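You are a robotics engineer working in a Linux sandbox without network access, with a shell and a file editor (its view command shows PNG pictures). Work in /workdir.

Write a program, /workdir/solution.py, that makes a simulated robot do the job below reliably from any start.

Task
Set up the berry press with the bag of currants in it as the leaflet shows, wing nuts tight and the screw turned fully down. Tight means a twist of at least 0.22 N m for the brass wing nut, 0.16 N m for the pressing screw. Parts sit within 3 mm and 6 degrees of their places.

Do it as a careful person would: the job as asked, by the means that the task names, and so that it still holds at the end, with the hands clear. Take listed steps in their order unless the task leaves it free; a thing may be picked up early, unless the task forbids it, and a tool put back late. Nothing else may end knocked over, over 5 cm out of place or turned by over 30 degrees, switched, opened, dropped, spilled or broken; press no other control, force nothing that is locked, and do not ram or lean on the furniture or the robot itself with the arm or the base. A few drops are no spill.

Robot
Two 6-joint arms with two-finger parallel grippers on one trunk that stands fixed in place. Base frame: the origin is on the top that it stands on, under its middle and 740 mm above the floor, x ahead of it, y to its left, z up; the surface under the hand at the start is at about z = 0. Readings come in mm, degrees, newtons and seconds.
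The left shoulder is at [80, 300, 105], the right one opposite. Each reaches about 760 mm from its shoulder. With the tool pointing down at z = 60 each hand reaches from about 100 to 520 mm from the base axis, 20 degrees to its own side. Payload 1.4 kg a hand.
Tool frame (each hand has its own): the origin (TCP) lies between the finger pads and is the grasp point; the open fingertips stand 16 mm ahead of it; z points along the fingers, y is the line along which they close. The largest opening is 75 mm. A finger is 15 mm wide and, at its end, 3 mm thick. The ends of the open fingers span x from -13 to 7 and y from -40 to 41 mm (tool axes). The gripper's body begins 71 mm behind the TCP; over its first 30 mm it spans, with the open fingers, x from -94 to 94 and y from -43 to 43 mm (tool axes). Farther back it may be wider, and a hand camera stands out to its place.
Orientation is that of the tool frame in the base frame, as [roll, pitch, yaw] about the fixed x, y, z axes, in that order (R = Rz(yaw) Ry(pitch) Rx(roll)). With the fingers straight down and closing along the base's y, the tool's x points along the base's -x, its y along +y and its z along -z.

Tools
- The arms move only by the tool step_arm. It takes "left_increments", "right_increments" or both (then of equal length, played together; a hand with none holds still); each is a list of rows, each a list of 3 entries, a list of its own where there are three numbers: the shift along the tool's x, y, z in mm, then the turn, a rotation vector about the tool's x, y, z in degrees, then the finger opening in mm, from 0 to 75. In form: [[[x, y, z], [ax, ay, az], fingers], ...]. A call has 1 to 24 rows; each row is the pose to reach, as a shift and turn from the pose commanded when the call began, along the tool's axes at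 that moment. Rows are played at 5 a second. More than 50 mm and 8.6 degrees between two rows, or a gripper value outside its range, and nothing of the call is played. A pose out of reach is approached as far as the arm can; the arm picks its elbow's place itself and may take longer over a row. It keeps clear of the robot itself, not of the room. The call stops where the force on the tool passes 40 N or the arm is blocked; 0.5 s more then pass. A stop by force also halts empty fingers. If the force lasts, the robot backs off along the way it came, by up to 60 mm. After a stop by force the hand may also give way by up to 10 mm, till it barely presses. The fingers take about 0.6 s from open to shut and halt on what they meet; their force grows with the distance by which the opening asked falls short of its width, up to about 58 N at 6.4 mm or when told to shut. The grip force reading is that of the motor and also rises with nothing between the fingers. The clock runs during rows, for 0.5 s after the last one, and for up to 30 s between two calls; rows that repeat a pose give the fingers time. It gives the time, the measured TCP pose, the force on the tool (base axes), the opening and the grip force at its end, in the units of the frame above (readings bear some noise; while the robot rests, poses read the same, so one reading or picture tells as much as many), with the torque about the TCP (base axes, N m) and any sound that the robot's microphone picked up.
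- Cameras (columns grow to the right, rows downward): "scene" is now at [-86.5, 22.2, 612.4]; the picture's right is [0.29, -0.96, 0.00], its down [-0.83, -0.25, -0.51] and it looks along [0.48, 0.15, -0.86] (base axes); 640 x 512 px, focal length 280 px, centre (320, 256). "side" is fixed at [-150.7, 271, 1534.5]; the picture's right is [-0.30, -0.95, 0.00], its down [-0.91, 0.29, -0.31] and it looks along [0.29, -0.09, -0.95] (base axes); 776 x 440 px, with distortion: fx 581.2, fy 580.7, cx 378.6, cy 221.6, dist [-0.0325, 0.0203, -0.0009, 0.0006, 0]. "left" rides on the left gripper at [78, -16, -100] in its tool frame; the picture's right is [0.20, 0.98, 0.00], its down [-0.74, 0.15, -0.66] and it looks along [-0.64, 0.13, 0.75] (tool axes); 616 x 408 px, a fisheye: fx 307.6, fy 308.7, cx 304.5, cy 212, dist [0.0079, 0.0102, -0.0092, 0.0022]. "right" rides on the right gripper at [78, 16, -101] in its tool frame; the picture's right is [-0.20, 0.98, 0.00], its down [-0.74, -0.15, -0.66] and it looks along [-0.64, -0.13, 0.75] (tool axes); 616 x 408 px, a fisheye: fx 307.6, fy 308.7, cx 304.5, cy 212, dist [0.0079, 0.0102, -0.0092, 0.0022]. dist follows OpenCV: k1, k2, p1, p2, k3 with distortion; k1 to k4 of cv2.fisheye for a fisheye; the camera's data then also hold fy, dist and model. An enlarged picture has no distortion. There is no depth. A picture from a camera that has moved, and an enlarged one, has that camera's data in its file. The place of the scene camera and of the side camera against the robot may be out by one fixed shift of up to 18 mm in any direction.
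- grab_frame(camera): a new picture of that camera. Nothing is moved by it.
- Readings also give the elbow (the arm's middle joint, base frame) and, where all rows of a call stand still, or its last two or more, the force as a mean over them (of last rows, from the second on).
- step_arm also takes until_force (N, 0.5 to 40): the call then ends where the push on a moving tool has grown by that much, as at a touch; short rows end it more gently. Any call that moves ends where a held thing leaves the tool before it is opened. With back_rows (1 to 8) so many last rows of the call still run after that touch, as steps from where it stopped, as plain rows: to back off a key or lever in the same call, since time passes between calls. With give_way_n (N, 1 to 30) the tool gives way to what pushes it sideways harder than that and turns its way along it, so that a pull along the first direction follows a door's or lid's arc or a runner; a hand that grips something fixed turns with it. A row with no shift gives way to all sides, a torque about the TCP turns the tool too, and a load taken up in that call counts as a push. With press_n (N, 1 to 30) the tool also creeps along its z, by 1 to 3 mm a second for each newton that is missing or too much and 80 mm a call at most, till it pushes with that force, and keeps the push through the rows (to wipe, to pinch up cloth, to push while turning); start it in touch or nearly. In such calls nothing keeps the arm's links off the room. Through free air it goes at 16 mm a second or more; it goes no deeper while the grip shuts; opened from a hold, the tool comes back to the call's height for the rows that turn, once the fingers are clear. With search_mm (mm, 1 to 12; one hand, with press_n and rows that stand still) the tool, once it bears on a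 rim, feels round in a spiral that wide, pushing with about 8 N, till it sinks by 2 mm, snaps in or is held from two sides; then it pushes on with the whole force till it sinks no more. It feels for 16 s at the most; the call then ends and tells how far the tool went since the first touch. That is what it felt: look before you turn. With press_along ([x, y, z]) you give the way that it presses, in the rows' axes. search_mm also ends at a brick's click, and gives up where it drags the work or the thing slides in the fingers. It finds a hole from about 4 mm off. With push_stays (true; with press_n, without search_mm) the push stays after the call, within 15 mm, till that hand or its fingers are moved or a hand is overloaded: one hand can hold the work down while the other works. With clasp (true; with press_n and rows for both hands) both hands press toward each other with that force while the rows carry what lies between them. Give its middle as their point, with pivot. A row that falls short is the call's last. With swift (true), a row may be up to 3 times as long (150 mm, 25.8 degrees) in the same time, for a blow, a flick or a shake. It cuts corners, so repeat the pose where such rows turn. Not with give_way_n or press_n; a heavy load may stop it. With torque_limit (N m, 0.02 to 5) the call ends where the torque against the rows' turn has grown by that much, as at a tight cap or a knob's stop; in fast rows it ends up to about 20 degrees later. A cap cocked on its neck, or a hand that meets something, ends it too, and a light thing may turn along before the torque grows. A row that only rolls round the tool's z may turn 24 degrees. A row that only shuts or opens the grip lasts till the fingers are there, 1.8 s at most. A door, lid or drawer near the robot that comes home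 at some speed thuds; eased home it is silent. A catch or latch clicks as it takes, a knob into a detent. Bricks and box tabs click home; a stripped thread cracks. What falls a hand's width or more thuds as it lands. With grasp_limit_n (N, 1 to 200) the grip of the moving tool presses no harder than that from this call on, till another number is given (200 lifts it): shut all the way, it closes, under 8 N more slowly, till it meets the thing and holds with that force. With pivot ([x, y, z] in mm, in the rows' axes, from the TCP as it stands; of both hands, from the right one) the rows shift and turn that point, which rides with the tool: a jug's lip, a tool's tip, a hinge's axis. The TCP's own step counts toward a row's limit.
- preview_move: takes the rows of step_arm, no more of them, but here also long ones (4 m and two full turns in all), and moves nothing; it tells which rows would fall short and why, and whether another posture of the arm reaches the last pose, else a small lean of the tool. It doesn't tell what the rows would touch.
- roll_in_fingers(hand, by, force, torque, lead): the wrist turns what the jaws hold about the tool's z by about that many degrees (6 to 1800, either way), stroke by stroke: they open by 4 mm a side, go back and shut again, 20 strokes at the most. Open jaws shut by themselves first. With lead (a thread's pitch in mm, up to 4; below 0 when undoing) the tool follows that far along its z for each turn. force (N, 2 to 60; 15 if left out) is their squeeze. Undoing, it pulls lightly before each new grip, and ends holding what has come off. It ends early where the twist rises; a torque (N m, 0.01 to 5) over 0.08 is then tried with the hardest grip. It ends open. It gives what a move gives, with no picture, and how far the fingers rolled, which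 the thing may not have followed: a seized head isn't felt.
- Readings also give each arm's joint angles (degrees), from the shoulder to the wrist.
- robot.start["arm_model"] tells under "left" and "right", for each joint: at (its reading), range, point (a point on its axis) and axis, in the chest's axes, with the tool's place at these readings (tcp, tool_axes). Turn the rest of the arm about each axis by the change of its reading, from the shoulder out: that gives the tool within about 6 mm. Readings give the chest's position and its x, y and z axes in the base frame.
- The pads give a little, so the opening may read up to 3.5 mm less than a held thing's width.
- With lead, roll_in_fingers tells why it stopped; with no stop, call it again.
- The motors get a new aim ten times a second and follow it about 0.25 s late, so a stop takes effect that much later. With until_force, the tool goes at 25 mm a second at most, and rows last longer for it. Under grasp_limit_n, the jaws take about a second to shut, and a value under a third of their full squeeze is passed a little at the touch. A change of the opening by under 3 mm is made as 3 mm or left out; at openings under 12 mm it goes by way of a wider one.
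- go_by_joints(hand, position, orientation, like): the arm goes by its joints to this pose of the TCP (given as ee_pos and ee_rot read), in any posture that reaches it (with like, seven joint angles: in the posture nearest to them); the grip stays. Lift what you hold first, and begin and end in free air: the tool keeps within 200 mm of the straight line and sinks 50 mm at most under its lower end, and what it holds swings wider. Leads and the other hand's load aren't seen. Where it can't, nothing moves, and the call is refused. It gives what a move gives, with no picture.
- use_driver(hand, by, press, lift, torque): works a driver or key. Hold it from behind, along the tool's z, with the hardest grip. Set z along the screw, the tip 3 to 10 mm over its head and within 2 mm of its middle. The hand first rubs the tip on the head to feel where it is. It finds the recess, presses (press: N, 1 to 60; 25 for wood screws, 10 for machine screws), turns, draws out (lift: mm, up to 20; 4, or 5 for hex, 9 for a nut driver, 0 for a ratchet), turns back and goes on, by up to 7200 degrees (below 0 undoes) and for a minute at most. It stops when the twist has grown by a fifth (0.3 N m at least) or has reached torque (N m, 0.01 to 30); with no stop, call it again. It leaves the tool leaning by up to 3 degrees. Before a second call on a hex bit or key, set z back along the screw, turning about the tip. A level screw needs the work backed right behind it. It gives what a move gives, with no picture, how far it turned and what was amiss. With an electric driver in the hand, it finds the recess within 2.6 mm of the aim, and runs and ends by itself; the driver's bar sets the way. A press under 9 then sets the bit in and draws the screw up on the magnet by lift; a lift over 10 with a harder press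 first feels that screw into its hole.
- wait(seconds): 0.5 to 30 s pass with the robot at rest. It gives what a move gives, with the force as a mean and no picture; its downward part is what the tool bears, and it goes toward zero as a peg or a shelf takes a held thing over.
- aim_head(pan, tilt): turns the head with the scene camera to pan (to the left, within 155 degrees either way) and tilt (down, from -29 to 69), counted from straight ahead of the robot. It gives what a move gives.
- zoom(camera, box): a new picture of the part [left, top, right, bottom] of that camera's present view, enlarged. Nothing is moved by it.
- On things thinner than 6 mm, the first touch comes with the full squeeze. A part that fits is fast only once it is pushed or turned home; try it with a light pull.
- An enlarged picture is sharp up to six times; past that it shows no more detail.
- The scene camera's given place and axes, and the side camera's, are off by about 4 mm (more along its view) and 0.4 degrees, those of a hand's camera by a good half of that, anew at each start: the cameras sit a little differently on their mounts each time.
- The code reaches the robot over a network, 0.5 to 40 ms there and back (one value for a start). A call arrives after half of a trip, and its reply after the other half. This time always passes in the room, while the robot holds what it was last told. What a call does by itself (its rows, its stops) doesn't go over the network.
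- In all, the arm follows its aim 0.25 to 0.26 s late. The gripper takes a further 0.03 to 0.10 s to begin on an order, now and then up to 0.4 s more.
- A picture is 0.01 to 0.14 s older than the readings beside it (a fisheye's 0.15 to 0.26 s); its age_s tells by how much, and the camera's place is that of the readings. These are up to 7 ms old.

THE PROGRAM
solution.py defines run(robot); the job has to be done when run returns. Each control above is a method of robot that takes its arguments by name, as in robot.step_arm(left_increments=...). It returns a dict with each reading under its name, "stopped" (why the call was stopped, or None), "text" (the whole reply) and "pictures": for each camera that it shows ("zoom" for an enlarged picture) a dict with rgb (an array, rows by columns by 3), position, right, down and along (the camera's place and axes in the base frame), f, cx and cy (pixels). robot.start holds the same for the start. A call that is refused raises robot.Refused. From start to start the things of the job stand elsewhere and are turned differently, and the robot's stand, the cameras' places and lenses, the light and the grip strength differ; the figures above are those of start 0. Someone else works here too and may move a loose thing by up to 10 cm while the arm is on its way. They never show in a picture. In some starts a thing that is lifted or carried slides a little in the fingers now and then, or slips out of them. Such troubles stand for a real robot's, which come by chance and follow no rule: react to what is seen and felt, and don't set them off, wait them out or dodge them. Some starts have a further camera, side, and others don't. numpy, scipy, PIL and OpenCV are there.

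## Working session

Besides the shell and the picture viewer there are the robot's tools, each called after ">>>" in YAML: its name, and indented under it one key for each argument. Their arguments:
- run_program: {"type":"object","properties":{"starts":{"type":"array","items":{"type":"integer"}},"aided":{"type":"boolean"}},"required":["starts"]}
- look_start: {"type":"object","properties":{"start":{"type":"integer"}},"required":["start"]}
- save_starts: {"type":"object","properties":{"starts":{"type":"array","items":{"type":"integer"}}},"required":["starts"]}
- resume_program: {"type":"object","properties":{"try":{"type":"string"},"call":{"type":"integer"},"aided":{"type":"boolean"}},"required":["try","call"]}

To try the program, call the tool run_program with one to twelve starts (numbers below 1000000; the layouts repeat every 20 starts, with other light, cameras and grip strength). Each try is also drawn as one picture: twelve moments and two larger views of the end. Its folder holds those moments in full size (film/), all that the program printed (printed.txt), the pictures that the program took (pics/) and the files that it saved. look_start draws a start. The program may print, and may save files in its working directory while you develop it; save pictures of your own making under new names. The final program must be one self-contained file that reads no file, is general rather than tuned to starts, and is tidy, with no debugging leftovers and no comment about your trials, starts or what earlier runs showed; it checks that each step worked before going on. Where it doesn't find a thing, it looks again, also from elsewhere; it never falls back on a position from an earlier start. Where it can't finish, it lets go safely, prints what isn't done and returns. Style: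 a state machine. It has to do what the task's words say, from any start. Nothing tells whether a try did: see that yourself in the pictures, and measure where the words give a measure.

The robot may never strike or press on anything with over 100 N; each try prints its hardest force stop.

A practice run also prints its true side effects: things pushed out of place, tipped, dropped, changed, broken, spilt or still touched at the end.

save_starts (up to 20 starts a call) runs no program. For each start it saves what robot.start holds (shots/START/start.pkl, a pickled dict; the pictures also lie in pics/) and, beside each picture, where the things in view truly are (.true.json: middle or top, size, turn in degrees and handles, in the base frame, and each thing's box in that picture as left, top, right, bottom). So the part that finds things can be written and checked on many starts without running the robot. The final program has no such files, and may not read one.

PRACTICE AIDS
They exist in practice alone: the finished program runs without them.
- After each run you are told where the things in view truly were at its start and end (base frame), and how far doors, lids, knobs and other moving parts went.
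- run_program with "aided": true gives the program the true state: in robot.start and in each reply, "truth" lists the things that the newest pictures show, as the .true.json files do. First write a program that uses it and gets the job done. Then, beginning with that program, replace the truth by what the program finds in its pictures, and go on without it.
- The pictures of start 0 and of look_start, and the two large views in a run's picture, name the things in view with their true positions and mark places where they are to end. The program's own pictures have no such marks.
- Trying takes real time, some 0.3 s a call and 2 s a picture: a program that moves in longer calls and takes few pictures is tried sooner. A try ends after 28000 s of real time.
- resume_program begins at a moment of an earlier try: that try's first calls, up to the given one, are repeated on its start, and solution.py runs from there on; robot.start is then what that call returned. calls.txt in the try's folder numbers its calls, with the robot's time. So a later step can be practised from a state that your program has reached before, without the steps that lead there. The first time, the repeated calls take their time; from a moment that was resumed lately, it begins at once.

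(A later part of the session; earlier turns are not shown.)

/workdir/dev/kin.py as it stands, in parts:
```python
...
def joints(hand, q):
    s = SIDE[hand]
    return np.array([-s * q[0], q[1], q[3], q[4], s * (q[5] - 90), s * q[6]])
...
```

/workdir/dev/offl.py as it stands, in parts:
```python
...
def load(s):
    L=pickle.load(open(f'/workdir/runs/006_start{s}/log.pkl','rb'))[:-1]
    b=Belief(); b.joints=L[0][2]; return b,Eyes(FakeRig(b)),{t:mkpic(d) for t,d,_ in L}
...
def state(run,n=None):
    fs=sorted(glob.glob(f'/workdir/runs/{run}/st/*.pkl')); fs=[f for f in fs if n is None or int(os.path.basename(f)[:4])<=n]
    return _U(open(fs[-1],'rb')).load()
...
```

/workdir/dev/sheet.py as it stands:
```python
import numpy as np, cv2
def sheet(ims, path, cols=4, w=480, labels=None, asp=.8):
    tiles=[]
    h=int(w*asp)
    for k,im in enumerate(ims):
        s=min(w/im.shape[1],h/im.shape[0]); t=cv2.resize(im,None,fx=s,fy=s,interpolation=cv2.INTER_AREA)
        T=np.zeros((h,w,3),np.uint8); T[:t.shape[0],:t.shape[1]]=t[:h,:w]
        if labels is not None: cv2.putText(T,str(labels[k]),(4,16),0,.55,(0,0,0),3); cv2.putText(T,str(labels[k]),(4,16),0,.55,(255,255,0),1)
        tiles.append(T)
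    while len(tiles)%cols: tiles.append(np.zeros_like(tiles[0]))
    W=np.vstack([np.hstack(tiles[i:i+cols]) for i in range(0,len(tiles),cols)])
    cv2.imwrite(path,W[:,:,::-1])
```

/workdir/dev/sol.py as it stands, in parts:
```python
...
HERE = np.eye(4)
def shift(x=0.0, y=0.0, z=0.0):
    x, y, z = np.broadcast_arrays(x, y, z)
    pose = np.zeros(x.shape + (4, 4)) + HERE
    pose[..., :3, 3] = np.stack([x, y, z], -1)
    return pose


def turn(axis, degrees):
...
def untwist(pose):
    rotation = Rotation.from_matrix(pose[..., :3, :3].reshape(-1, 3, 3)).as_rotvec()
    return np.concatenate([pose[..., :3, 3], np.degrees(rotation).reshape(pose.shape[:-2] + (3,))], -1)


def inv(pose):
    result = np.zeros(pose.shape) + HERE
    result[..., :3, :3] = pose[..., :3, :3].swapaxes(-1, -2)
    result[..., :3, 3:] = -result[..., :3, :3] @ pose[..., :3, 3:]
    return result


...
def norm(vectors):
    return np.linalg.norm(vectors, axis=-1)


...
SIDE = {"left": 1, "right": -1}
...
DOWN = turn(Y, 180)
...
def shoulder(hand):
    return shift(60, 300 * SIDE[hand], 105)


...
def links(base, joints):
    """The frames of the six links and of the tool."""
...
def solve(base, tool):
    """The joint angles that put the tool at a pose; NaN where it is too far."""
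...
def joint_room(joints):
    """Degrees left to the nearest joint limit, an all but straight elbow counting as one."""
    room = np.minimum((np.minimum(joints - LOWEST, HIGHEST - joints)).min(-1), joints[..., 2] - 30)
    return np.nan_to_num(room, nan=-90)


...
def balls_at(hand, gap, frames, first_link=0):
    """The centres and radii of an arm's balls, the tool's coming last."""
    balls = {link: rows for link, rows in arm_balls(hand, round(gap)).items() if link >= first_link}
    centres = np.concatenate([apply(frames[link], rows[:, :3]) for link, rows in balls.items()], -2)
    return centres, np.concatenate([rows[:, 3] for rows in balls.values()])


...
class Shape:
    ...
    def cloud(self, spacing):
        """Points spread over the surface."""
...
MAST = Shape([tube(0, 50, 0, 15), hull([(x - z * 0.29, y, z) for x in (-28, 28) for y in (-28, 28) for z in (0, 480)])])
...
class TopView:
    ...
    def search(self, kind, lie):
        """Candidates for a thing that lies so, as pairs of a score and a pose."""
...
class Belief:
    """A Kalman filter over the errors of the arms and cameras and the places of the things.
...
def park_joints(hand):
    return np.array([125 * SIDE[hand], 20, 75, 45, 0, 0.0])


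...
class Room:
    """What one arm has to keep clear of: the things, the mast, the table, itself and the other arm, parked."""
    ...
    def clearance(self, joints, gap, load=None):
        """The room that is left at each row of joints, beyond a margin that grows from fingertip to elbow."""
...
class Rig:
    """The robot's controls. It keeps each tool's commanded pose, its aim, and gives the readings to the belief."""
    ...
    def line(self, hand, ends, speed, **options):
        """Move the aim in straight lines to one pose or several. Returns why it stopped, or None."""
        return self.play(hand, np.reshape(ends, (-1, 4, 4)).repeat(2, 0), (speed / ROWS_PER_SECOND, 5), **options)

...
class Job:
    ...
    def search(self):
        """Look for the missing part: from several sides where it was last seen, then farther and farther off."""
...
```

```bash
cd /workdir/dev; W=200 ./lg 036_start67 119 177 'tint|sift|identify|see . (press|disc|grid|bag|holder|yoke|nut|pin)'
```

```text
[119 232] see r half 2 OK q0.71 n1346 inn 0.1 -1.5 0.7 0.0 -0.1 -0.7 | at 166.6 -40.6 59.9
[119 232] == audit | left half half 2 wall 355
[119 232] == plan | left half half 2 wall 355
[120 248] >r 24r 97.4 -612.9 -192.0 | 34.4 -52.0 98.1 g75 @ -131.0 -719.0 181.3 F 2.7 4.1 -2.2 M 0.07 -0.05 -0.06 gap 74.7 0.1 
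[121 250] >r 4r -14.6 -89.9 5.7 | 7.3 -2.1 4.2 g75 @ -219.8 -689.8 181.2 F 3.2 3.4 -2.9 M 0.00 -0.04 -0.02 gap 74.7 0.0 
[121 250] == approach | left half half 1 left lean 24 w6.4 cost 4.6 final False wall 377
[122 255] >l 24r 583.5 -393.0 -458.0 | 82.4 2.9 121.5 g22 @ 533.4 310.4 156.3 F -8.2 -0.9 -3.4 M 0.06 -0.02 0.03 gap 22.6 0.0 
[123 259] >l 15r 107.6 -530.8 -53.9 | 40.0 3.8 73.7 g22 @ 221.9 -136.9 142.9 F -3.6 5.5 -3.1 M -0.03 0.00 0.00 gap 22.6 0.1 
[124 259] see l half 1 NO q0.34 n807 inn 3.6 16.7 8.9 -1.9 -0.5 -0.4 | at 161.5 -139.1 0.0
[124 259] == hunt | left half half 1 wall 384
[124 259] == search | left half half 1 wall 384
[125 264] >l 24r 742.2 -114.9 -367.2 | -73.0 -3.5 -128.6 g22 @ 335.6 690.9 166.6 F -1.9 -4.1 -3.2 M 0.05 0.03 0.03 gap 22.6 0.1 
[126 268] >l 15r 335.4 370.0 -221.1 | -47.9 -4.5 -67.3 g22 @ -209.2 695.9 179.9 F -2.6 3.8 2.1 M 0.00 0.00 -0.02 gap 22.6 0.1 
[129 270] see s half 2 OK q0.81 n1188 inn 2.1 -0.1 -1.9 0.2 0.4 -0.2 | at 167.9 -40.2 59.6
[129 270] discover s half 1 178.8 -159.7 0.0 FOUND 207.6 -172.2 45.0 tilt 0 7s
[130 280] >r 24r 447.1 211.8 -393.8 | -72.5 -33.1 -156.5 g75 @ 297.3 -326.0 193.7 F 2.6 0.3 3.3 M 0.05 0.00 -0.03 gap 74.7 0.0 
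[131 283] >r 11r -48.8 144.8 -26.9 | -6.3 -13.8 -68.0 g75 @ 199.3 -206.9 171.6 F 1.1 0.4 1.7 M 0.07 0.02 0.03 gap 74.7 0.1 
[132 283] see r half 1 OK q0.68 n875 inn 0.3 0.6 0.9 0.4 -0.2 0.1 | at 190.3 -151.5 0.0
[133 286] >r 11r 3.9 29.6 -1.7 | 0.2 0.8 59.8 g75 @ 179.8 -230.7 163.6 F -1.0 1.3 0.1 M -0.04 0.00 0.04 gap 74.7 0.1 
[134 286] see r half 1 OK q0.69 n971 inn 0.4 0.4 -0.2 0.4 -0.1 -0.6 | at 190.3 -151.6 0.0
[134 286] == audit | left half half 1 wall 416
[134 286] == plan | left half half 1 wall 416
[134 286] == approach | left half half 1 right lean 16 w6.4 cost 4.6 final False wall 427
[135 301] >r 12r -13.0 4.3 29.6 | 5.4 6.2 63.7 g22 @ 187.2 -213.1 138.0 F -0.4 -0.2 0.3 M -0.01 0.03 0.06 gap 22.9 0.0 
[136 301] see r half 1 OK q0.64 n804 inn -0.1 -0.0 0.1 0.2 -0.2 0.3 | at 189.7 -151.6 0.0
[136 301] == grasp | left half half 1 wall 438
[137 303] >r 4r 2.3 0.3 22.0 | -0.2 -0.2 -0.5 g22 @ 191.6 -212.4 116.6 F 0.6 1.2 2.2 M 0.00 0.08 -0.04 gap 22.9 0.2 
[138 303] see r half 1 OK q0.67 n780 inn 0.9 -0.2 -0.9 0.1 -0.0 -0.1 | at 189.9 -152.2 0.0
[139 305] >r 5r 2.7 -0.7 18.9 | -0.1 -0.1 -0.6 g22 @ 194.2 -213.5 97.9 F -0.2 1.5 0.3 M -0.06 0.07 -0.03 gap 22.9 0.1 
[140 305] see r half 1 OK q0.64 n735 inn -0.3 0.4 0.1 0.1 -0.0 -0.0 | at 189.9 -152.0 0.0
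[141 306] >r 3r 0.0 0.0 0.0 g0 grasp_limit_n=60 @ 194.2 -213.2 97.9 F 1.0 1.2 1.5 M -0.04 0.02 -0.04 gap 6.2 56.1 
[142 308] >r 4r -6.6 -0.4 -24.1 g0 @ 194.7 -213.2 121.9 F 0.3 2.1 -0.4 M -0.02 -0.03 -0.01 gap 0.0 43.2 STOP 4 (right hand): the held thing left the tool; the commanded pose is now the measured one 
[142 308] !! Trouble the half has slipped out of the fingers
[142 308] == recover | left half half 1 wall 445
[143 309] > wait r seconds=1 @ 194.8 -213.0 121.8 F -0.3 -1.0 -0.3 M 0.02 -0.02 -0.02 gap 0.0 43.5 
[143 309] == hunt | left half half 1 wall 446
[143 309] == search | left half half 1 wall 446
[144 314] >r 24r 380.3 -462.3 -160.6 | 57.5 -12.9 112.2 g0 @ -173.2 -705.5 181.6 F 2.5 4.6 -3.2 M 0.01 -0.04 -0.05 gap 0.0 43.1 
[145 316] >r 3r -5.9 -43.2 7.0 | 3.0 -0.7 3.1 g0 @ -215.2 -691.8 178.6 F 2.3 3.8 -2.1 M -0.01 -0.02 -0.02 gap 0.0 43.1 
[146 316] see s half 2 OK q0.80 n1212 inn 1.5 0.1 -0.4 0.0 0.2 -0.1 | at 168.0 -40.4 59.4
[146 316] discover s half 1 207.8 -172.5 0.0 FOUND 200.3 -176.3 45.0 tilt 0 5s
[147 326] >r 24r 442.5 199.7 -360.9 | -76.0 -28.2 -155.5 g0 @ 276.7 -340.3 171.5 F 2.7 1.0 2.6 M 0.03 -0.04 -0.04 gap 0.0 43.0 
[148 329] >r 10r -34.2 132.2 -24.9 | -2.0 -20.8 -62.3 g0 @ 181.7 -238.1 157.9 F 1.2 -1.0 2.4 M 0.03 -0.01 0.00 gap 0.0 43.1 
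[149 330] >r 1r 0.0 0.0 0.0 g75 @ 181.5 -239.3 157.8 F -1.9 -0.5 -2.0 M 0.01 0.00 -0.02 gap 75.0 0.0 
[150 330] see r half 1 OK q0.69 n878 inn 0.5 -0.3 -1.1 -0.1 -0.3 -0.3 | at 184.5 -154.6 0.0
[151 333] >r 8r 0.9 -5.5 -2.3 | -8.8 5.1 39.9 g75 @ 186.3 -238.2 161.8 F 0.1 1.0 -1.2 M 0.02 0.00 0.04 gap 75.0 0.2 
[152 333] see r half 1 OK q0.69 n992 inn -0.0 0.3 0.6 0.4 0.1 -0.0 | at 184.4 -154.7 0.0
[152 333] == audit | left half half 1 wall 474
[152 333] == plan | left half half 1 wall 474
[152 333] == approach | left half half 1 right lean 16 w6.4 cost 4.7 final False wall 486
[153 348] >r 13r -15.1 14.1 25.9 | 12.3 8.1 80.6 g22 @ 176.6 -216.2 138.9 F -0.4 0.9 1.3 M 0.02 0.07 0.05 gap 22.0 0.0 
[154 348] see r half 1 OK q0.64 n815 inn 0.1 0.0 -0.0 0.1 -0.1 0.3 | at 184.2 -154.9 0.0
[154 348] == grasp | left half half 1 wall 498
[155 350] >r 4r 1.0 0.3 23.2 | -0.1 -0.2 0.0 g22 @ 182.9 -215.6 116.5 F -0.1 0.5 1.5 M 0.01 0.00 -0.06 gap 22.0 0.1 
[156 350] see r half 1 OK q0.67 n782 inn -0.0 -0.1 -0.2 0.1 -0.1 -0.0 | at 184.0 -154.9 0.0
[157 351] >r 5r 2.9 0.1 18.1 | -0.2 -0.1 -0.4 g22 @ 184.6 -216.2 97.7 F -0.3 1.9 1.3 M 0.00 0.05 -0.01 gap 22.0 0.1 
[158 351] see r half 1 OK q0.64 n740 inn -0.8 -0.1 -0.2 0.1 0.0 0.3 | at 183.8 -154.7 0.0
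[159 353] >r 3r -0.0 -0.0 -0.0 g0 grasp_limit_n=60 @ 185.1 -215.9 97.8 F -1.8 -0.8 0.2 M -0.06 0.01 -0.03 gap 6.2 56.5 
[160 354] >r 4r -6.6 -0.4 -24.1 g0 @ 183.9 -216.9 122.0 F -1.6 -1.0 -4.0 M -0.07 0.03 0.02 gap 6.2 56.0 
[161 354] see r half 1 OK q0.56 n743 inn -0.3 -2.8 1.4 0.3 0.1 -0.6 | at 180.7 -156.5 25.3
[161 354] == carry | left half half 1 wall 509
[162 361] >r 20r 85.9 -362.4 -18.0 | -0.2 0.7 5.1 g0 @ 104.8 -580.8 123.0 F 0.3 4.4 -3.4 M -0.07 -0.02 -0.01 gap 6.2 55.6 
[163 361] see r half 1 OK q0.69 n738 inn 1.9 1.6 -0.8 -0.3 0.3 1.5 | at 110.6 -527.1 24.3
[163 361] == fit | left half half 1 wall 522
[164 363] >r 5r 10.2 0.1 21.2 | 0.6 -0.0 1.4 g0 @ 111.9 -581.6 106.3 F 5.3 -0.4 16.2 M 0.15 0.31 -0.03 gap 6.5 56.2 
[165 363] see r half 1 OK q0.67 n776 inn -5.4 -7.0 -0.9 -9.0 7.3 0.3 | at 106.7 -526.9 11.7
[166 365] >r 6r -0.3 0.2 -18.4 | -0.8 2.8 -1.0 g0 @ 97.3 -579.8 117.2 F 0.4 3.1 -3.1 M -0.02 -0.03 -0.04 gap 6.5 56.1 
[166 365] !! Trouble the half does not go into its place
[166 365] == recover | left half half 1 wall 528
[167 365] see r half 1 OK q0.64 n769 inn -0.1 -0.6 -1.9 -0.4 0.2 0.2 | at 81.2 -523.3 22.8
[168 366] >r 4r -3.9 0.2 -14.5 g0 @ 98.2 -579.9 131.9 F -1.5 1.9 -4.0 M -0.08 -0.03 -0.05 gap 6.5 55.8 
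[168 366] == carry | left half half 1 wall 531
[169 368] >r 5r 1.5 0.7 10.0 | 1.5 -14.4 1.2 g0 @ 95.5 -579.1 121.7 F -0.3 -2.6 -1.4 M -0.02 0.09 -0.06 gap 6.5 55.9 
[170 368] see r half 1 OK q0.67 n763 inn 0.6 0.2 -0.0 -0.0 -0.3 0.1 | at 101.5 -526.9 24.7
[170 368] == fit | left half half 1 wall 535
[171 370] >r 6r 8.7 0.1 22.4 | -0.0 -0.8 0.3 g0 @ 105.9 -578.0 105.8 F 0.6 0.9 14.4 M 0.09 0.44 -0.05 gap 6.5 55.8 
[172 370] see r half 1 OK q0.60 n748 inn -5.3 -9.0 -2.6 -9.6 5.7 -0.7 | at 99.3 -525.8 10.8
[173 371] >r 3r 8.4 -1.7 5.7 | -1.4 -9.1 0.1 g0 @ 109.5 -580.9 103.6 F -1.1 -2.0 21.3 M 0.37 0.29 0.13 gap 6.5 56.9 
[174 371] see r half 1 OK q0.63 n734 inn -6.6 -8.1 -5.7 -11.2 9.4 0.1 | at 101.5 -525.4 10.9
[175 373] >r 7r -3.1 0.7 -22.9 | 0.9 15.4 -0.6 g0 @ 96.2 -577.7 113.1 F 0.7 -1.7 2.9 M 0.14 -0.45 -0.06 gap 6.2 56.3 
[175 373] !! Trouble the half does not go into its place
[175 373] == recover | left half half 1 wall 545
[176 373] see r half 1 OK q0.68 n741 inn 3.2 4.5 0.3 6.4 -4.1 -0.1 | at 72.8 -521.1 21.0
[177 375] >r 4r -6.5 0.0 -13.5 g0 @ 86.7 -579.7 124.4 F -0.6 1.5 -2.5 M -0.04 -0.03 -0.06 gap 5.9 56.1 
[177 375] == set_aside | left half half 1 wall 548
[177 375] == carry | left half half 1 wall 548
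```

```bash
cd /workdir/dev; grep -E "identify" /workdir/runs/036_start67/log.txt | head -20; W=200 ./lg 036_start67 222 238 'tint|sift|identify'; ls /workdir/runs/036_start67/ov | sed -n '1,400p' | grep -E "^02(2[6-9]|3[0-9]|5[0-9]|9[0-9])" | tr '\n' ' '
```

```text
[15 19]     identify leaflet q0.96 688.0 -270.3 132.5
[15 19]     identify basin q0.75 685.6 229.9 43.0
[29 25]     identify press q0.70 335.7 -248.8 88.6
[30 25]     identify holder q0.14 303.2 -641.6 20.1
[30 25]     identify half 1 q0.39 180.2 -154.2 45.0
[30 25]     identify half 2 q0.36 261.2 70.4 45.0
[30 25]     identify bag q0.68 481.2 193.6 36.5
[30 25]     identify disc q0.76 200.6 -388.8 14.0
[30 25]     identify yoke q0.79 495.5 -667.9 9.0
[30 25]     identify grid q0.49 499.9 -198.7 8.0
[30 25]     identify screw q0.52 179.2 -769.8 10.0
[30 25]     identify nut 1 q0.80 549.9 -372.5 11.0
[30 25]     identify nut 2 q0.81 376.6 -463.3 11.0
[222 457] >l 16r 145.9 569.8 -113.2 | -34.4 3.1 -39.8 g22 @ -218.5 690.6 177.5 F 3.5 -4.2 -2.9 M 0.03 0.02 0.07 gap 22.6 0.1 
[222 457] == approach | right half half 2 right lean 40 w6.4 cost 8.1 final False wall 662
[223 463] >r 24r 431.1 218.3 -369.8 | -46.7 -32.8 -151.2 g22 @ 289.0 -353.1 185.0 F -1.2 -0.6 -2.5 M 0.01 -0.08 -0.05 gap 22.0 0.2 
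[224 468] >r 24r -17.2 283.4 -98.3 | 59.8 -23.2 -136.4 g22 @ 91.3 -131.1 137.1 F 1.1 0.3 0.9 M 0.03 -0.02 0.07 gap 22.0 0.0 
[225 469] >r 3r -18.5 8.7 11.5 | 1.8 1.7 1.8 g22 @ 92.6 -141.9 115.7 F 0.1 0.3 1.2 M -0.05 -0.01 0.02 gap 22.0 0.1 
[226 469] see r half 2 OK q0.70 n1060 inn -0.9 -0.5 0.4 -0.5 0.2 -0.1 | at 167.3 -39.9 59.5
[226 469] == grasp | right half half 2 wall 675
[227 472] >r 5r -13.5 0.4 21.7 | 0.5 0.2 -0.2 g22 @ 96.6 -140.4 99.5 F -1.0 -0.6 0.3 M -0.05 0.03 -0.05 gap 22.0 0.0 right hand out of reach, approached as far as the arm can: row 3 (row 3: the arm wo
[228 472] see r half 2 OK q0.68 n1153 inn -0.5 0.8 -0.2 0.3 -0.2 -0.0 | at 167.7 -40.4 59.6
[229 472] >r 6r -12.1 0.4 24.5 | -0.1 -0.1 -0.3 g22 @ 96.7 -140.4 99.5 F 0.0 -0.9 1.1 M -0.03 0.02 -0.01 gap 22.0 0.0 right hand out of reach, approached as far as the arm can: row 1 (row 1: the arm w
[230 472] see r half 2 OK q0.68 n1147 inn -0.0 0.1 -0.0 -0.0 -0.1 -0.0 | at 167.7 -40.4 59.6
[231 473] >r 6r -12.2 0.4 24.4 | -0.1 -0.1 -0.3 g22 @ 96.7 -140.4 99.5 F -0.1 -0.4 0.5 M -0.01 -0.01 -0.01 gap 22.0 0.1 right hand out of reach, approached as far as the arm can: row 1 (row 1: the arm
[232 473] see r half 2 OK q0.68 n1135 inn -0.1 0.0 0.0 -0.0 -0.0 0.0 | at 167.7 -40.4 59.6
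[233 474] >r 6r -12.1 0.4 24.4 | -0.1 -0.2 -0.3 g22 @ 96.7 -140.4 99.5 F -0.4 -0.4 1.4 M -0.06 0.02 -0.06 gap 22.0 0.0 right hand out of reach, approached as far as the arm can: row 1 (row 1: the arm 
[234 474] see r half 2 OK q0.67 n1136 inn 0.0 -0.1 -0.0 -0.0 -0.0 -0.0 | at 167.7 -40.4 59.6
[235 475] >r 6r -12.1 0.4 24.4 | -0.1 -0.2 -0.3 g22 @ 96.7 -140.4 99.5 F -0.7 -1.4 0.3 M -0.05 0.03 -0.04 gap 22.0 0.0 right hand out of reach, approached as far as the arm can: row 1 (row 1: the arm 
[236 475] see r half 2 OK q0.67 n1141 inn -0.0 -0.0 -0.0 -0.0 -0.1 -0.0 | at 167.7 -40.4 59.6
[237 476] >r 3r 0.0 0.0 -0.0 g0 grasp_limit_n=60 @ 97.4 -140.2 99.5 F -0.9 -0.7 -1.3 M -0.04 0.01 0.01 gap 0.0 42.8 
[237 476] !! Trouble the fingers shut to 0 mm, not on the half
[237 476] == recover | right half half 2 wall 685
[238 477] >r 1r 0.0 0.0 -0.0 g20 @ 96.9 -140.2 99.9 F 0.1 -0.1 -2.0 M 0.01 0.02 -0.04 gap 20.1 0.2 
0226_half2_ok.jpg 0228_half2_ok.jpg 0230_half2_ok.jpg 0232_half2_ok.jpg 0234_half2_ok.jpg 0236_half2_ok.jpg 0250_half2_ok.jpg 0252_half2_ok.jpg 0254_half2_ok.jpg 0256_half2_ok.jpg 0290_half2_ok.jpg 0293_half2_ok.jpg 0296_half2_ok.jpg 0298_half2_ok.jpg 
```

```bash
cd /workdir/dev; grep -E "out of reach" /workdir/runs/036_start67/log.txt | sed 's/.*gap/gap/' | cut -c1-330 | sort | uniq -c | sort -rn | head -5; grep -h -E "out of reach" /workdir/runs/03[3-6]_start*/log.txt | sed 's/.*(row [0-9]*: //' | sed 's/[0-9.]\+/N/g' | cut -c1-150 | sort | uniq -c | sort -rn | head; cat src/d_belief.py
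```

```text
      3 gap 22.9 0.1  right hand out of reach, approached as far as the arm can: row 1 (row 1: the arm would meet the robot's body; short by 5.0 mm and 0.0 degrees)
      3 gap 22.0 0.0  right hand out of reach, approached as far as the arm can: row 1 (row 1: the arm would meet the robot's body; short by 5.0 mm and 0.0 degrees)
      2 gap 22.9 0.1  right hand out of reach, approached as far as the arm can: row 1 (row 1: the arm would meet the robot's body; short by 6.0 mm and 0.0 degrees)
      2 gap 22.9 0.0  right hand out of reach, approached as far as the arm can: row 1 (row 1: the arm would meet the robot's body; short by 6.0 mm and 0.0 degrees)
      1 gap 22.9 0.1  right hand out of reach, approached as far as the arm can: row 1 (row 1: the arm would meet the robot's body; short by 8.0 mm and 0.0 degrees)
     46 the arm would meet the robot's body; short by N mm and N degrees)
     10 joint N at its end (N is at the shoulder); short by N mm and N degrees)

# ---------------------------------------------------------------------------------- the belief

ON_TOP = np.array([1, 1, 0, 0, 0, 1])
ARM_WANDER = np.array([0.9, 0.9, 0.9, 0.25, 0.25, 0.25])


@dataclass
class Place:
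    """A thing's pose is its parent's, then the pivot, an uncertain twist about it, and the remainder."""
    parent: str
    pivot: np.ndarray
    remainder: np.ndarray


class Belief:
    """A Kalman filter over the errors of the arms and cameras and the places of the things.

    Methods that take a state also take a stack of states, which gives their derivatives.
    """

    def __init__(self):
        self.state, self.covariance = np.zeros(0), np.zeros((0, 0))
        self.slots, self.places, self.joints, self.last_seen = {}, {}, {}, {}
        self.define("head shift", [11, 11, 11])
        self.define("head mount", [3, 3, 5, 0.4, 0.4, 0.4])
        for hand in SIDE:
            self.define(hand + " base", [4, 4, 4, 0.8, 0.8, 0.8], [0, 0, -3, 0, -0.8, 0])
            self.define(hand + " zeros", [1.5, 1.5, 1.5, 2.2, 2.2, 2.2])
            self.define(hand + " sag", [0, 0.06, 0.06, 0.3, 0.5, 0], [0, 0.1, 0.07, 0.4, 0.7, 0])
            self.define(hand + " wander", ARM_WANDER)
            self.define(hand + " mount", [1.8, 1.8, 3.5, 0.25, 0.25, 0.25])

    def define(self, key, sigmas, mean=0):
        if key not in self.slots:
            self.slots[key] = slice(len(self.state), len(self.state) + len(sigmas))
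            self.state, self.covariance = np.pad(self.state, (0, len(sigmas))), np.pad(self.covariance, (0, len(sigmas)))
        slot = self.slots[key]
        self.state[slot] = mean
        self.covariance[slot] = self.covariance[:, slot] = 0
        self.loosen(key, sigmas)

    def loosen(self, key, sigmas):
        self.covariance[self.slots[key], self.slots[key]] += np.diag(np.square(sigmas))

    def loosen_along(self, name, way):
        step = np.r_[way, 0, 0, 0]
        self.covariance[self.slots[name], self.slots[name]] += np.outer(step, step)

    def value(self, key, state=None):
        return (self.state if state is None else state)[..., self.slots[key]]

    def moved(self, hand, joints):
        """Take an arm's new joint readings. What was known of its small errors fades as it moves."""
        travel = norm(joints - self.joints.get(hand, joints))
        self.joints[hand] = joints
        if travel > 0.02:
            kept, slot = np.exp(-(travel + 1.5) / 30), self.slots[hand + " wander"]
            self.state[slot] *= kept
            self.covariance[slot] *= kept
            self.covariance[:, slot] *= kept
            self.loosen(hand + " wander", ARM_WANDER * np.sqrt(1 - kept ** 2))

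    def base(self, hand, state=None):
        return shoulder(hand) @ shift(z=-105) @ twist(self.value(hand + " base", state)) @ shift(z=105)

    def joint_errors(self, hand, joints, state=None):
        return self.value(hand + " zeros", state) + self.value(hand + " sag", state) * gravity_torques(joints)

    def frames(self, hand, joints=None, state=None):
        """Where an arm's links and tool truly are at these joint readings."""
        joints = self.joints[hand] if joints is None else joints
        frames = links(self.base(hand, state), joints + self.joint_errors(hand, joints, state))
        return frames[:-1] + [frames[-1] @ twist(self.value(hand + " wander", state))]

    def joints_for(self, hand, tool):
        """The joint readings at which the tool truly is at a pose."""
        true = solve(self.base(hand), tool @ inv(twist(self.value(hand + " wander"))))
        return true - self.joint_errors(hand, true - self.joint_errors(hand, true))

    def pose(self, name, state=None):
        """The pose of a hand's tool or of a thing, in the base frame."""
        if name == "table":
            return HERE
        if name in SIDE:
            return self.frames(name, state=state)[-1]
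        place = self.places[name]
        return self.pose(place.parent, state) @ place.pivot @ twist(self.value(name, state)) @ place.remainder

    def relative(self, name, other):
        return inv(self.pose(other)) @ self.pose(name)

    def middle(self, name):
        return apply(self.pose(name), [kind_of(name).shape.centre])[0]

    @property
    def missing(self):
        return [name for name in THINGS if name not in self.places]

    def forget(self, name):
        """Drop a thing and what stands in it, noting where it was."""
        gone = {other: self.middle(other) for other, place in self.places.items() if name in (other, place.parent)}
        self.last_seen.update(gone)
        for other in gone:
            del self.places[other]

    def held_by(self, hand):
        return next((name for name, place in self.places.items() if place.parent == hand), None)

    def eye(self, picture, state=None):
        """The true pose of the camera that has just taken this picture."""
        camera = picture.camera
        if camera == "scene":
            error = shift(*np.moveaxis(self.value("head shift", state), -1, 0))
            return error @ picture.stated @ twist(self.value("head mount", state))
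        mount = inv(links(shoulder(camera), self.joints[camera])[-1]) @ picture.stated
        return self.pose(camera, state) @ mount @ twist(self.value(camera + " mount", state))

    def linearise(self, function):
        """A pose that depends on the state, and the derivative of its twist."""
        pose = function(self.state)
        varied = function(self.state + 1e-3 * np.eye(len(self.state)))
        return pose, untwist(inv(pose) @ varied).T / 1e-3

    def put(self, name, parent, pose, sigmas, about=None):
        """Start afresh with a thing at a pose on its parent, uncertain about a pivot in the parent's axes."""
        pivot = shift(*apply(pose, [kind_of(name).shape.centre])[0]) if about is None else about
        self.places[name] = Place(parent, pivot, inv(pivot) @ pose)
        self.define(name, sigmas)

    def hand_on(self, name, parent, pose, kept, sigmas, about=None):
        """Give a thing a new parent. The twist from this pose on it is kept in part, and else settles to zero."""
        pivot = shift(*pose[:3, 3]) if about is None else about
        place = Place(parent, pivot, inv(pivot) @ pose)

        def offset(state):
            return untwist(inv(self.pose(parent, state) @ pivot) @ self.pose(name, state) @ inv(place.remainder)) * kept

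        mean, slot = offset(self.state), self.slots[name]
        change = np.eye(len(self.state))
        change[slot] = (offset(self.state + 1e-3 * change) - mean).T / 1e-3
        self.state[slot], self.covariance = mean, change @ self.covariance @ change.T
        self.places[name] = place
        self.loosen(name, sigmas)

    def observe(self, slopes, miss, noise):
        gain = np.linalg.solve(slopes @ self.covariance @ slopes.T + noise, slopes @ self.covariance).T
        self.state = self.state + gain @ miss
        self.covariance = self.covariance - gain @ slopes @ self.covariance
        self.covariance = (self.covariance + self.covariance.T) / 2
```

```bash
cd /workdir/dev; cat build.py; cat > x_body.py <<'EOF'
import pickle as _pk
def run(robot):
    b=Belief(); rig=Rig(robot,b); rg=np.random.default_rng(1); out=[]
    for it in range(700):
        hand=('left','right')[it%2]; s=SIDE[hand]
        for _ in range(2000):
            p=rg.uniform((-60,-150,20),(190,200,420))*(1,s,1)
            T=shift(*p)@turn(Z,rg.uniform(0,360))@turn(Y,rg.uniform(0,70))@DOWN@turn(Z,rg.uniform(0,360))
            q=solve(shoulder(hand),T)
            if joint_room(q)>6: break
        q0=b.joints[hand]; mid=q.copy(); mid[0]=s*0
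        qs=np.vstack([np.linspace(q0,mid,5)[1:],np.linspace(mid,q,21)[1:]])
        P=links(shoulder(hand),qs)[-1]
        rows=[[r[:3],r[3:],22.] for r in untwist(inv(rig.read[hand])@P).tolist()]
        try: t=robot.preview_move(**{hand+'_increments':rows})['text']
        except robot.Refused as e: t='REF '+str(e)
        out.append((hand,qs,t))
    _pk.dump(out,open('body.pkl','wb')); print(out[0][2][:400])
EOF
python3 build.py x_body.py
```

```text
import glob,sys
src=''.join(open(f).read() for f in sorted(glob.glob('/workdir/dev/src/*.py')))
open('/workdir/dev/sol.py','w').write(src)
if len(sys.argv)>1:
    extra=''.join('\n'+open('/workdir/dev/'+f).read() for f in sys.argv[1:] if f!='final')
    open('/workdir/solution.py','w').write(src+extra)
```

>>> run_program:
  starts: [0]

```text
start 0: the program ran to its end; ended at 21 s after 700 calls; force stops 0; side effects: none; picture: runs/037_start0/film.png
truly, at the start (base frame, mm): wooden drain grid middle [413.0, 452.0, 8.0], turned -98.0 degrees; stave basket half middle [258.0, 351.0, 45.0], turned 93.0 degrees; stave basket half middle [253.0, 495.0, 45.0], turned 85.0 degrees; brass-headed pin middle [248.0, -223.0, 47.0], turned -80.0 degrees; brass-headed pin middle [258.0, -279.0, 47.0], turned -80.0 degrees; tied bag of currants middle [484.0, 250.0, 37.0], turned 4.0 degrees; green pressing disc middle [298.0, -83.0, 14.0], turned 94.0 degrees; green yoke middle [535.0, -211.0, 9.0], turned -88.0 degrees; brass wing nut middle [68.0, -123.0, 11.0], turned 105.0 degrees; brass wing nut middle [414.0, -279.0, 11.0], turned 6.0 degrees; pressing screw middle [510.0, -7.0, 10.0], turned -31.0 degrees; pin holder middle [291.0, -245.0, 20.0], turned -80.0 degrees; berry press leaflet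 middle [703.0, 104.0, 133.0], turned -90.0 degrees
truly, at the end (base frame, mm): wooden drain grid middle [413.0, 452.0, 8.0], turned -98.0 degrees; stave basket half middle [258.0, 351.0, 45.0], turned 93.0 degrees; stave basket half middle [253.0, 495.0, 45.0], turned 85.0 degrees; brass-headed pin middle [248.0, -223.0, 47.0], turned -80.0 degrees; brass-headed pin middle [258.0, -279.0, 47.0], turned -80.0 degrees; tied bag of currants middle [484.0, 250.0, 37.0], turned 4.0 degrees; green pressing disc middle [298.0, -83.0, 14.0], turned 94.0 degrees; green yoke middle [535.0, -211.0, 9.0], turned -88.0 degrees; brass wing nut middle [68.0, -123.0, 11.0], turned 105.0 degrees; brass wing nut middle [414.0, -279.0, 11.0], turned 6.0 degrees; pressing screw middle [510.0, -7.0, 10.0], turned -31.0 degrees; pin holder middle [291.0, -245.0, 20.0], turned -80.0 degrees; berry press leaflet middle [703.0, 104.0, 133.0], turned -90.0 degrees
every row is in reach
```

```bash
cd /workdir/dev; cat > t40.py <<'EOF'
from offl import *
import re
D=pickle.load(open('/workdir/runs/037_start0/body.pkl','rb'))
from collections import Counter
print(Counter(re.sub(r'[\d.]+','N',t)[:110] for h,q,t in D).most_common(8))
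print([t for h,q,t in D if 'body' in t][0][:900])
EOF
python3 t40.py
```

```text
[('every row is in reach', 383), ("left hand would fall short: row N (row N: the arm would meet the robot's body; short by N mm and N degrees; no", 33), ("left hand would fall short: row N, N (row N: the arm would meet the robot's body; short by N mm and N degrees;", 28), ("right hand would fall short: row N (row N: the arm would meet the robot's body; short by N mm and N degrees; n", 25), ("right hand would fall short: row N, N (row N: the arm would meet the robot's body; short by N mm and N degrees", 24), ("left hand would fall short: row N, N, N (row N: the arm would meet the robot's body; short by N mm and N degre", 19), ("right hand would fall short: row N, N, N, N (row N: the arm would meet the robot's body; short by N mm and N d", 17), ("right hand would fall short: row N, N, N (row N: the arm would meet the robot's body; short by N mm and N degr", 15)]
right hand would fall short: row 23, 24 (row 23: the arm would meet the robot's body; short by 13.0 mm and 3.0 degrees; no clear posture reaches the last pose from here; it does with the tool turned by [-18.0, 24.0, -5.0] degrees about the base axes)
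```

```bash
cd /workdir/dev; cat > t40.py <<'EOF'
from offl import *
import re
from scipy.optimize import minimize, differential_evolution
D=pickle.load(open('/workdir/runs/037_start0/body.pkl','rb'))
S=[]
for h,qs,t in D:
    m=re.search(r"row (\d+): (.*?);",t)
    if 'every' in t: S.append((h,qs[-1],0))
    elif m and 'body' in m.group(2):
        k=int(m.group(1))-1; S+= [(h,qs[k],1),(h,qs[k-1],0)]
y=np.array([s[2] for s in S]); print(len(S),y.sum())
C=[];
for h,q,_ in S:
    c,r=balls_at(h,22,links(shoulder(h),q)); C.append(c*(1,SIDE[h],1))
C=np.array(C)
TCP=np.array([links(shoulder(h),q)[-1][:3,3]*(1,SIDE[h],1) for h,q,_ in S])
print('blocked tcp z range',np.percentile(TCP[y==1,2],[0,10,50,90,100]))
def sd(p,kind):
    if kind=='box':
        lo=np.array([p[0],-p[2],p[3]]); hi=np.array([p[1],p[2],p[4]]); q=np.maximum(lo-C,C-hi)
        return (norm(np.maximum(q,0))+np.minimum(q.max(-1),0)-r).min(1)-p[5]
    a=np.array([p[0],0,p[3]]); b=np.array([p[1],0,p[4]]); t=np.clip((C-a)@(b-a)/((b-a)@(b-a)),0,1)
    return (norm(C-a-t[...,None]*(b-a))-r).min(1)-p[5]
for kind in('box','cap'):
    f=lambda p:np.mean(np.logaddexp(0,sd(p,kind)*(2*y-1)/6))
    best=min((minimize(f,x0,method='Powell') for x0 in ([-40,40,40,0,300,10],[-60,20,60,60,200,30])),key=lambda r:r.fun)
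    d=sd(best.x,kind); print(kind,best.x,round(best.fun,3),'err',((d<0)!=y).mean(),'blocked d pct',np.percentile(d[y==1],[50,90,97,100]),'free',np.percentile(d[y==0],[0,3,10]))
pickle.dump((C,r,y),open('/tmp/body.pkl','wb'))
EOF
python3 t40.py
```

```text
899 258
blocked tcp z range [ 19.46  28.78  68.99 188.26 338.39]
box [ 95.77   2.91 219.79  30.86  41.49  42.79] 0.57 err 0.26696329254727474 blocked d pct [5.58 7.66 7.66 7.66] free [-9.47  0.49  4.97]
cap [ -567480.54 -3580596.87       40.    -706260.31  1775731.31   905945.34] 0.62 err 0.28809788654060065 blocked d pct [5.75 5.75 5.75 5.75] free [-57.32   5.75   5.75]
```

```bash
cd /workdir/dev; cat > t41.py <<'EOF'
from offl import *
import re
D=pickle.load(open('/workdir/runs/037_start0/body.pkl','rb'))
rows=[]
for h,qs,t in D:
    m=re.search(r"row (\d+): (.*?);",t)
    if 'every' in t: q=qs[-1]; b=0
    elif m and 'body' in m.group(2): q=qs[int(m.group(1))-1]; b=1
    else: continue
    F=links(shoulder(h),q); c,r=balls_at(h,22,F); c=c*(1,SIDE[h],1)
    col=slice(0,8); wr=slice(17,None)
    own=(norm(c[col,None]-c[None,wr])-r[col,None]-r[wr]).min()
    ax=(norm(c[:,:2])-r); k=ax.argmin()
    rows.append((b,own,ax[k],*c[k],k,*q,F[-1][2,3]))
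R=np.array(rows); B=R[:,0]==1
im=np.full((500,1500,3),255,np.uint8)
for r in R:
    col=(0,0,255) if r[0] else (0,160,0)
    cv2.circle(im,(int(100+r[2]*1.5),int(480-r[5])),2,col,-1)
    cv2.circle(im,(int(600+r[2]*1.5),int(400-r[1]*1.5)),2,col,-1)
    cv2.circle(im,(int(1050+r[9]*2.4),int(250-r[10]*2.4)),2,col,-1)
for x in (100,600): 
    for d in (0,50,100): cv2.line(im,(int(x+d*1.5),0),(int(x+d*1.5),500),(200,200,200))
for z in range(0,500,100): cv2.line(im,(0,480-z),(450,480-z),(200,200,200))
cv2.line(im,(500,400),(950,400),(200,200,200)); cv2.line(im,(500,325),(950,325),(200,200,200))
cv2.imwrite('/workdir/m.png',im)
EOF
python3 t41.py
```

```text
(no output)
```

View /workdir/m.png

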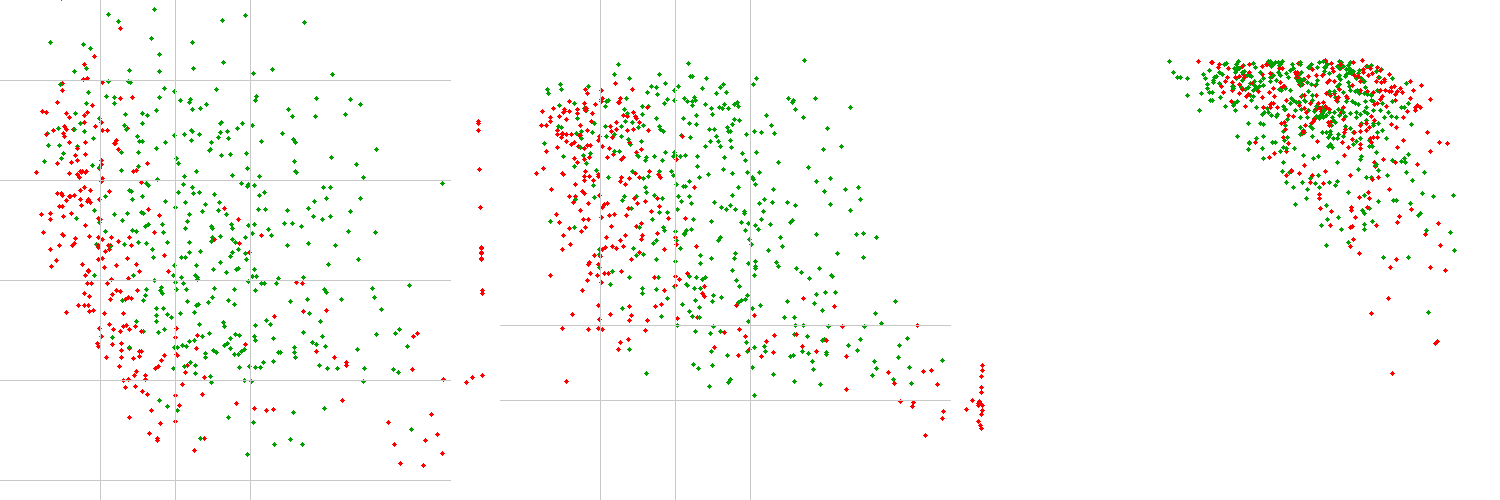

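```bash
cd /workdir/dev; cat > t42.py <<'EOF'
from offl import *
import re
from scipy.optimize import minimize
D=pickle.load(open('/workdir/runs/037_start0/body.pkl','rb'))
S=[]
for h,qs,t in D:
    m=re.search(r"row (\d+): (.*?); short by ([\d.]+) mm and ([\d.]+)",t)
    if 'every' in t: S.append((h,qs[-1],0))
    elif m and 'body' in m.group(2):
        k=int(m.group(1))-1; S+= [(h,qs[k],1),(h,qs[k-1],0)]
y=np.array([s[2] for s in S])
C=np.array([balls_at(h,22,links(shoulder(h),q))[0]*(1,SIDE[h],1) for h,q,_ in S]); r=balls_at('left',22,links(HERE,S[0][1]))[1]
print(len(r)); G={'fore':slice(10,17),'wrist':slice(17,20),'motor':slice(20,24),'cam':slice(24,33),'body':slice(33,53),'fing':slice(53,None)}
def cap(a,b):
    a,b=np.array(a,float),np.array(b,float); t=np.clip((C-a)@(b-a)/((b-a)@(b-a)),0,1); return norm(C-a-t[...,None]*(b-a))-r
def parts(p):
    m=cap((p[0],0,0),(p[1],0,480)); o=cap((p[2],300,0),(p[2],300,p[3]))
    M=np.array([m[:,g].min(1) for g in G.values()]).T; O=np.array([o[:,g].min(1) for g in G.values()]).T
    return (M-p[4:10]).min(1),(O-p[10:16]).min(1)
def sd(p): return np.minimum(*parts(p))
x0=np.array([0,-140,60,105]+[50]*6+[70]*6,float)
f=lambda p:np.mean(np.logaddexp(0,sd(p)*(2*y-1)/5))+1e-6*((p-x0)**2).sum()
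b=minimize(f,x0,method='BFGS',options=dict(eps=0.3)); d=sd(b.x); print(b.x,round(b.fun,3),'err',((d<0)!=y).mean(),'blocked d pct',np.percentile(d[y==1],[50,90,97,100]),'free',np.percentile(d[y==0],[0,3,10]))
for i in np.flatnonzero((y==1)&(d>15))[:15]: print(S[i][0],S[i][1].round(),(links(shoulder(S[i][0]),S[i][1])[-1][:3,3]).round(),[int(v[i]) for v in parts(b.x)])
# what my Room says
bel=Belief(); bel.state[:]=0; bel.joints={h:park_joints(h) for h in SIDE}
cl=np.array([Room(bel,'left').clearance(np.array([q*((1,1,1,1,1,1) if h=='left' else (-1,1,1,1,-1,-1)) for h,q,_ in S]),22)])[0]
print('room: blocked',np.percentile(cl[y==1],[50,70,90,97,100]),'free',np.percentile(cl[y==0],[0,3,10,30]))
EOF
python3 t42.py
```

```text
117
[  28.32 -175.16   47.45   98.47   34.63   40.52   37.7    29.22   48.11   41.81   73.69   66.2    68.56   72.26   72.51  107.1 ] 0.339 err 0.15016685205784205 blocked d pct [-8.17  8.19 19.07 46.62] free [-18.19  -5.88  -0.11]
left [-94.  36.  76.  66.  15. 111.] [  36. -146.   37.] [46, 217]
left [-65.  23. 137.  61. -61.  29.] [-18. 101.  61.] [19, 49]
left [-94.  46.  68.  78.  15. -67.] [ 117. -100.   27.] [40, 218]
left [-82. -37. 163.   2.   3. -14.] [118.  46.  43.] [36, 41]
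right [ 34.   4. 132.  76.  32. -19.] [  92. -158.   81.] [119, 17]
left [-95.  42.  73.  70.  50.  91.] [ 122. -132.   36.] [44, 218]
right [ 91.  -5.  77.  72.  -2. -87.] [ 18.  50. 302.] [18, 205]
right [137. -27. 142.  52. -28.  50.] [  15. -110.   84.] [49, 25]
left [-73.   9. 115.  59. -15.  20.] [76. 53. 48.] [20, 112]
right [102.  -9. 162.  11. -66.  88.] [190. -97.  79.] [16, 45]
right [ 86. -47. 147.  46.  32.  86.] [ 25. -87. 102.] [31, 40]
left [-48.   5. 128.  72. -11.  38.] [103. 164.  48.] [119, 18]
left [-70.  18. 124.  63. -32.  15.] [ 27. 103.  29.] [17, 70]
room: blocked [-22.95 -12.13   6.53  24.39  25.  ] free [-47.86 -44.74 -37.26 -13.96]
```

```bash
cd /workdir/dev; cat > t43.py <<'EOF'
from offl import *
for n in (237,257,277):
    j=state('036_start67',n); b=j.belief; h='right'; q=b.joints[h]; F=links(shoulder(h),q)
    c,r=balls_at(h,22,F); print(q.round(),F[-1][:3,3],F[-1][:3,2],'wrist',F[4][:3,3])
    d=norm(c[:10,None]-c[None,17:])-r[:10,None]-r[17:]; i,k=np.unravel_index(d.argmin(),d.shape); print(' own',d.min().round(),i,k+17,c[k+17], 'mast',cKDTree(MAST.cloud(8)).query(c)[0].__sub__(r).min().round())
EOF
python3 t43.py
```

```text
[139. -16. 149.  72. -46.  55.] [  97.4 -140.2   99.5] [ 0.69  0.36 -0.63] wrist [ -43.12 -210.25  169.79]
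 own 16.0 2 42 [  25.15 -214.92  104.94] mast 101.0
[131. -24. 150.  67. -41.  68.] [ 104.7 -138.5   85.3] [ 0.6   0.31 -0.73] wrist [ -25.44 -203.19  177.33]
 own 15.0 2 42 [  34.12 -212.45  104.84] mast 91.0
[145.  -5. 147.  77. -49.  42.] [  86.7 -142.6  108.2] [ 0.77  0.38 -0.51] wrist [ -61.74 -215.37  155.75]
 own 19.0 2 42 [  14.47 -217.11  100.28] mast 102.0
```

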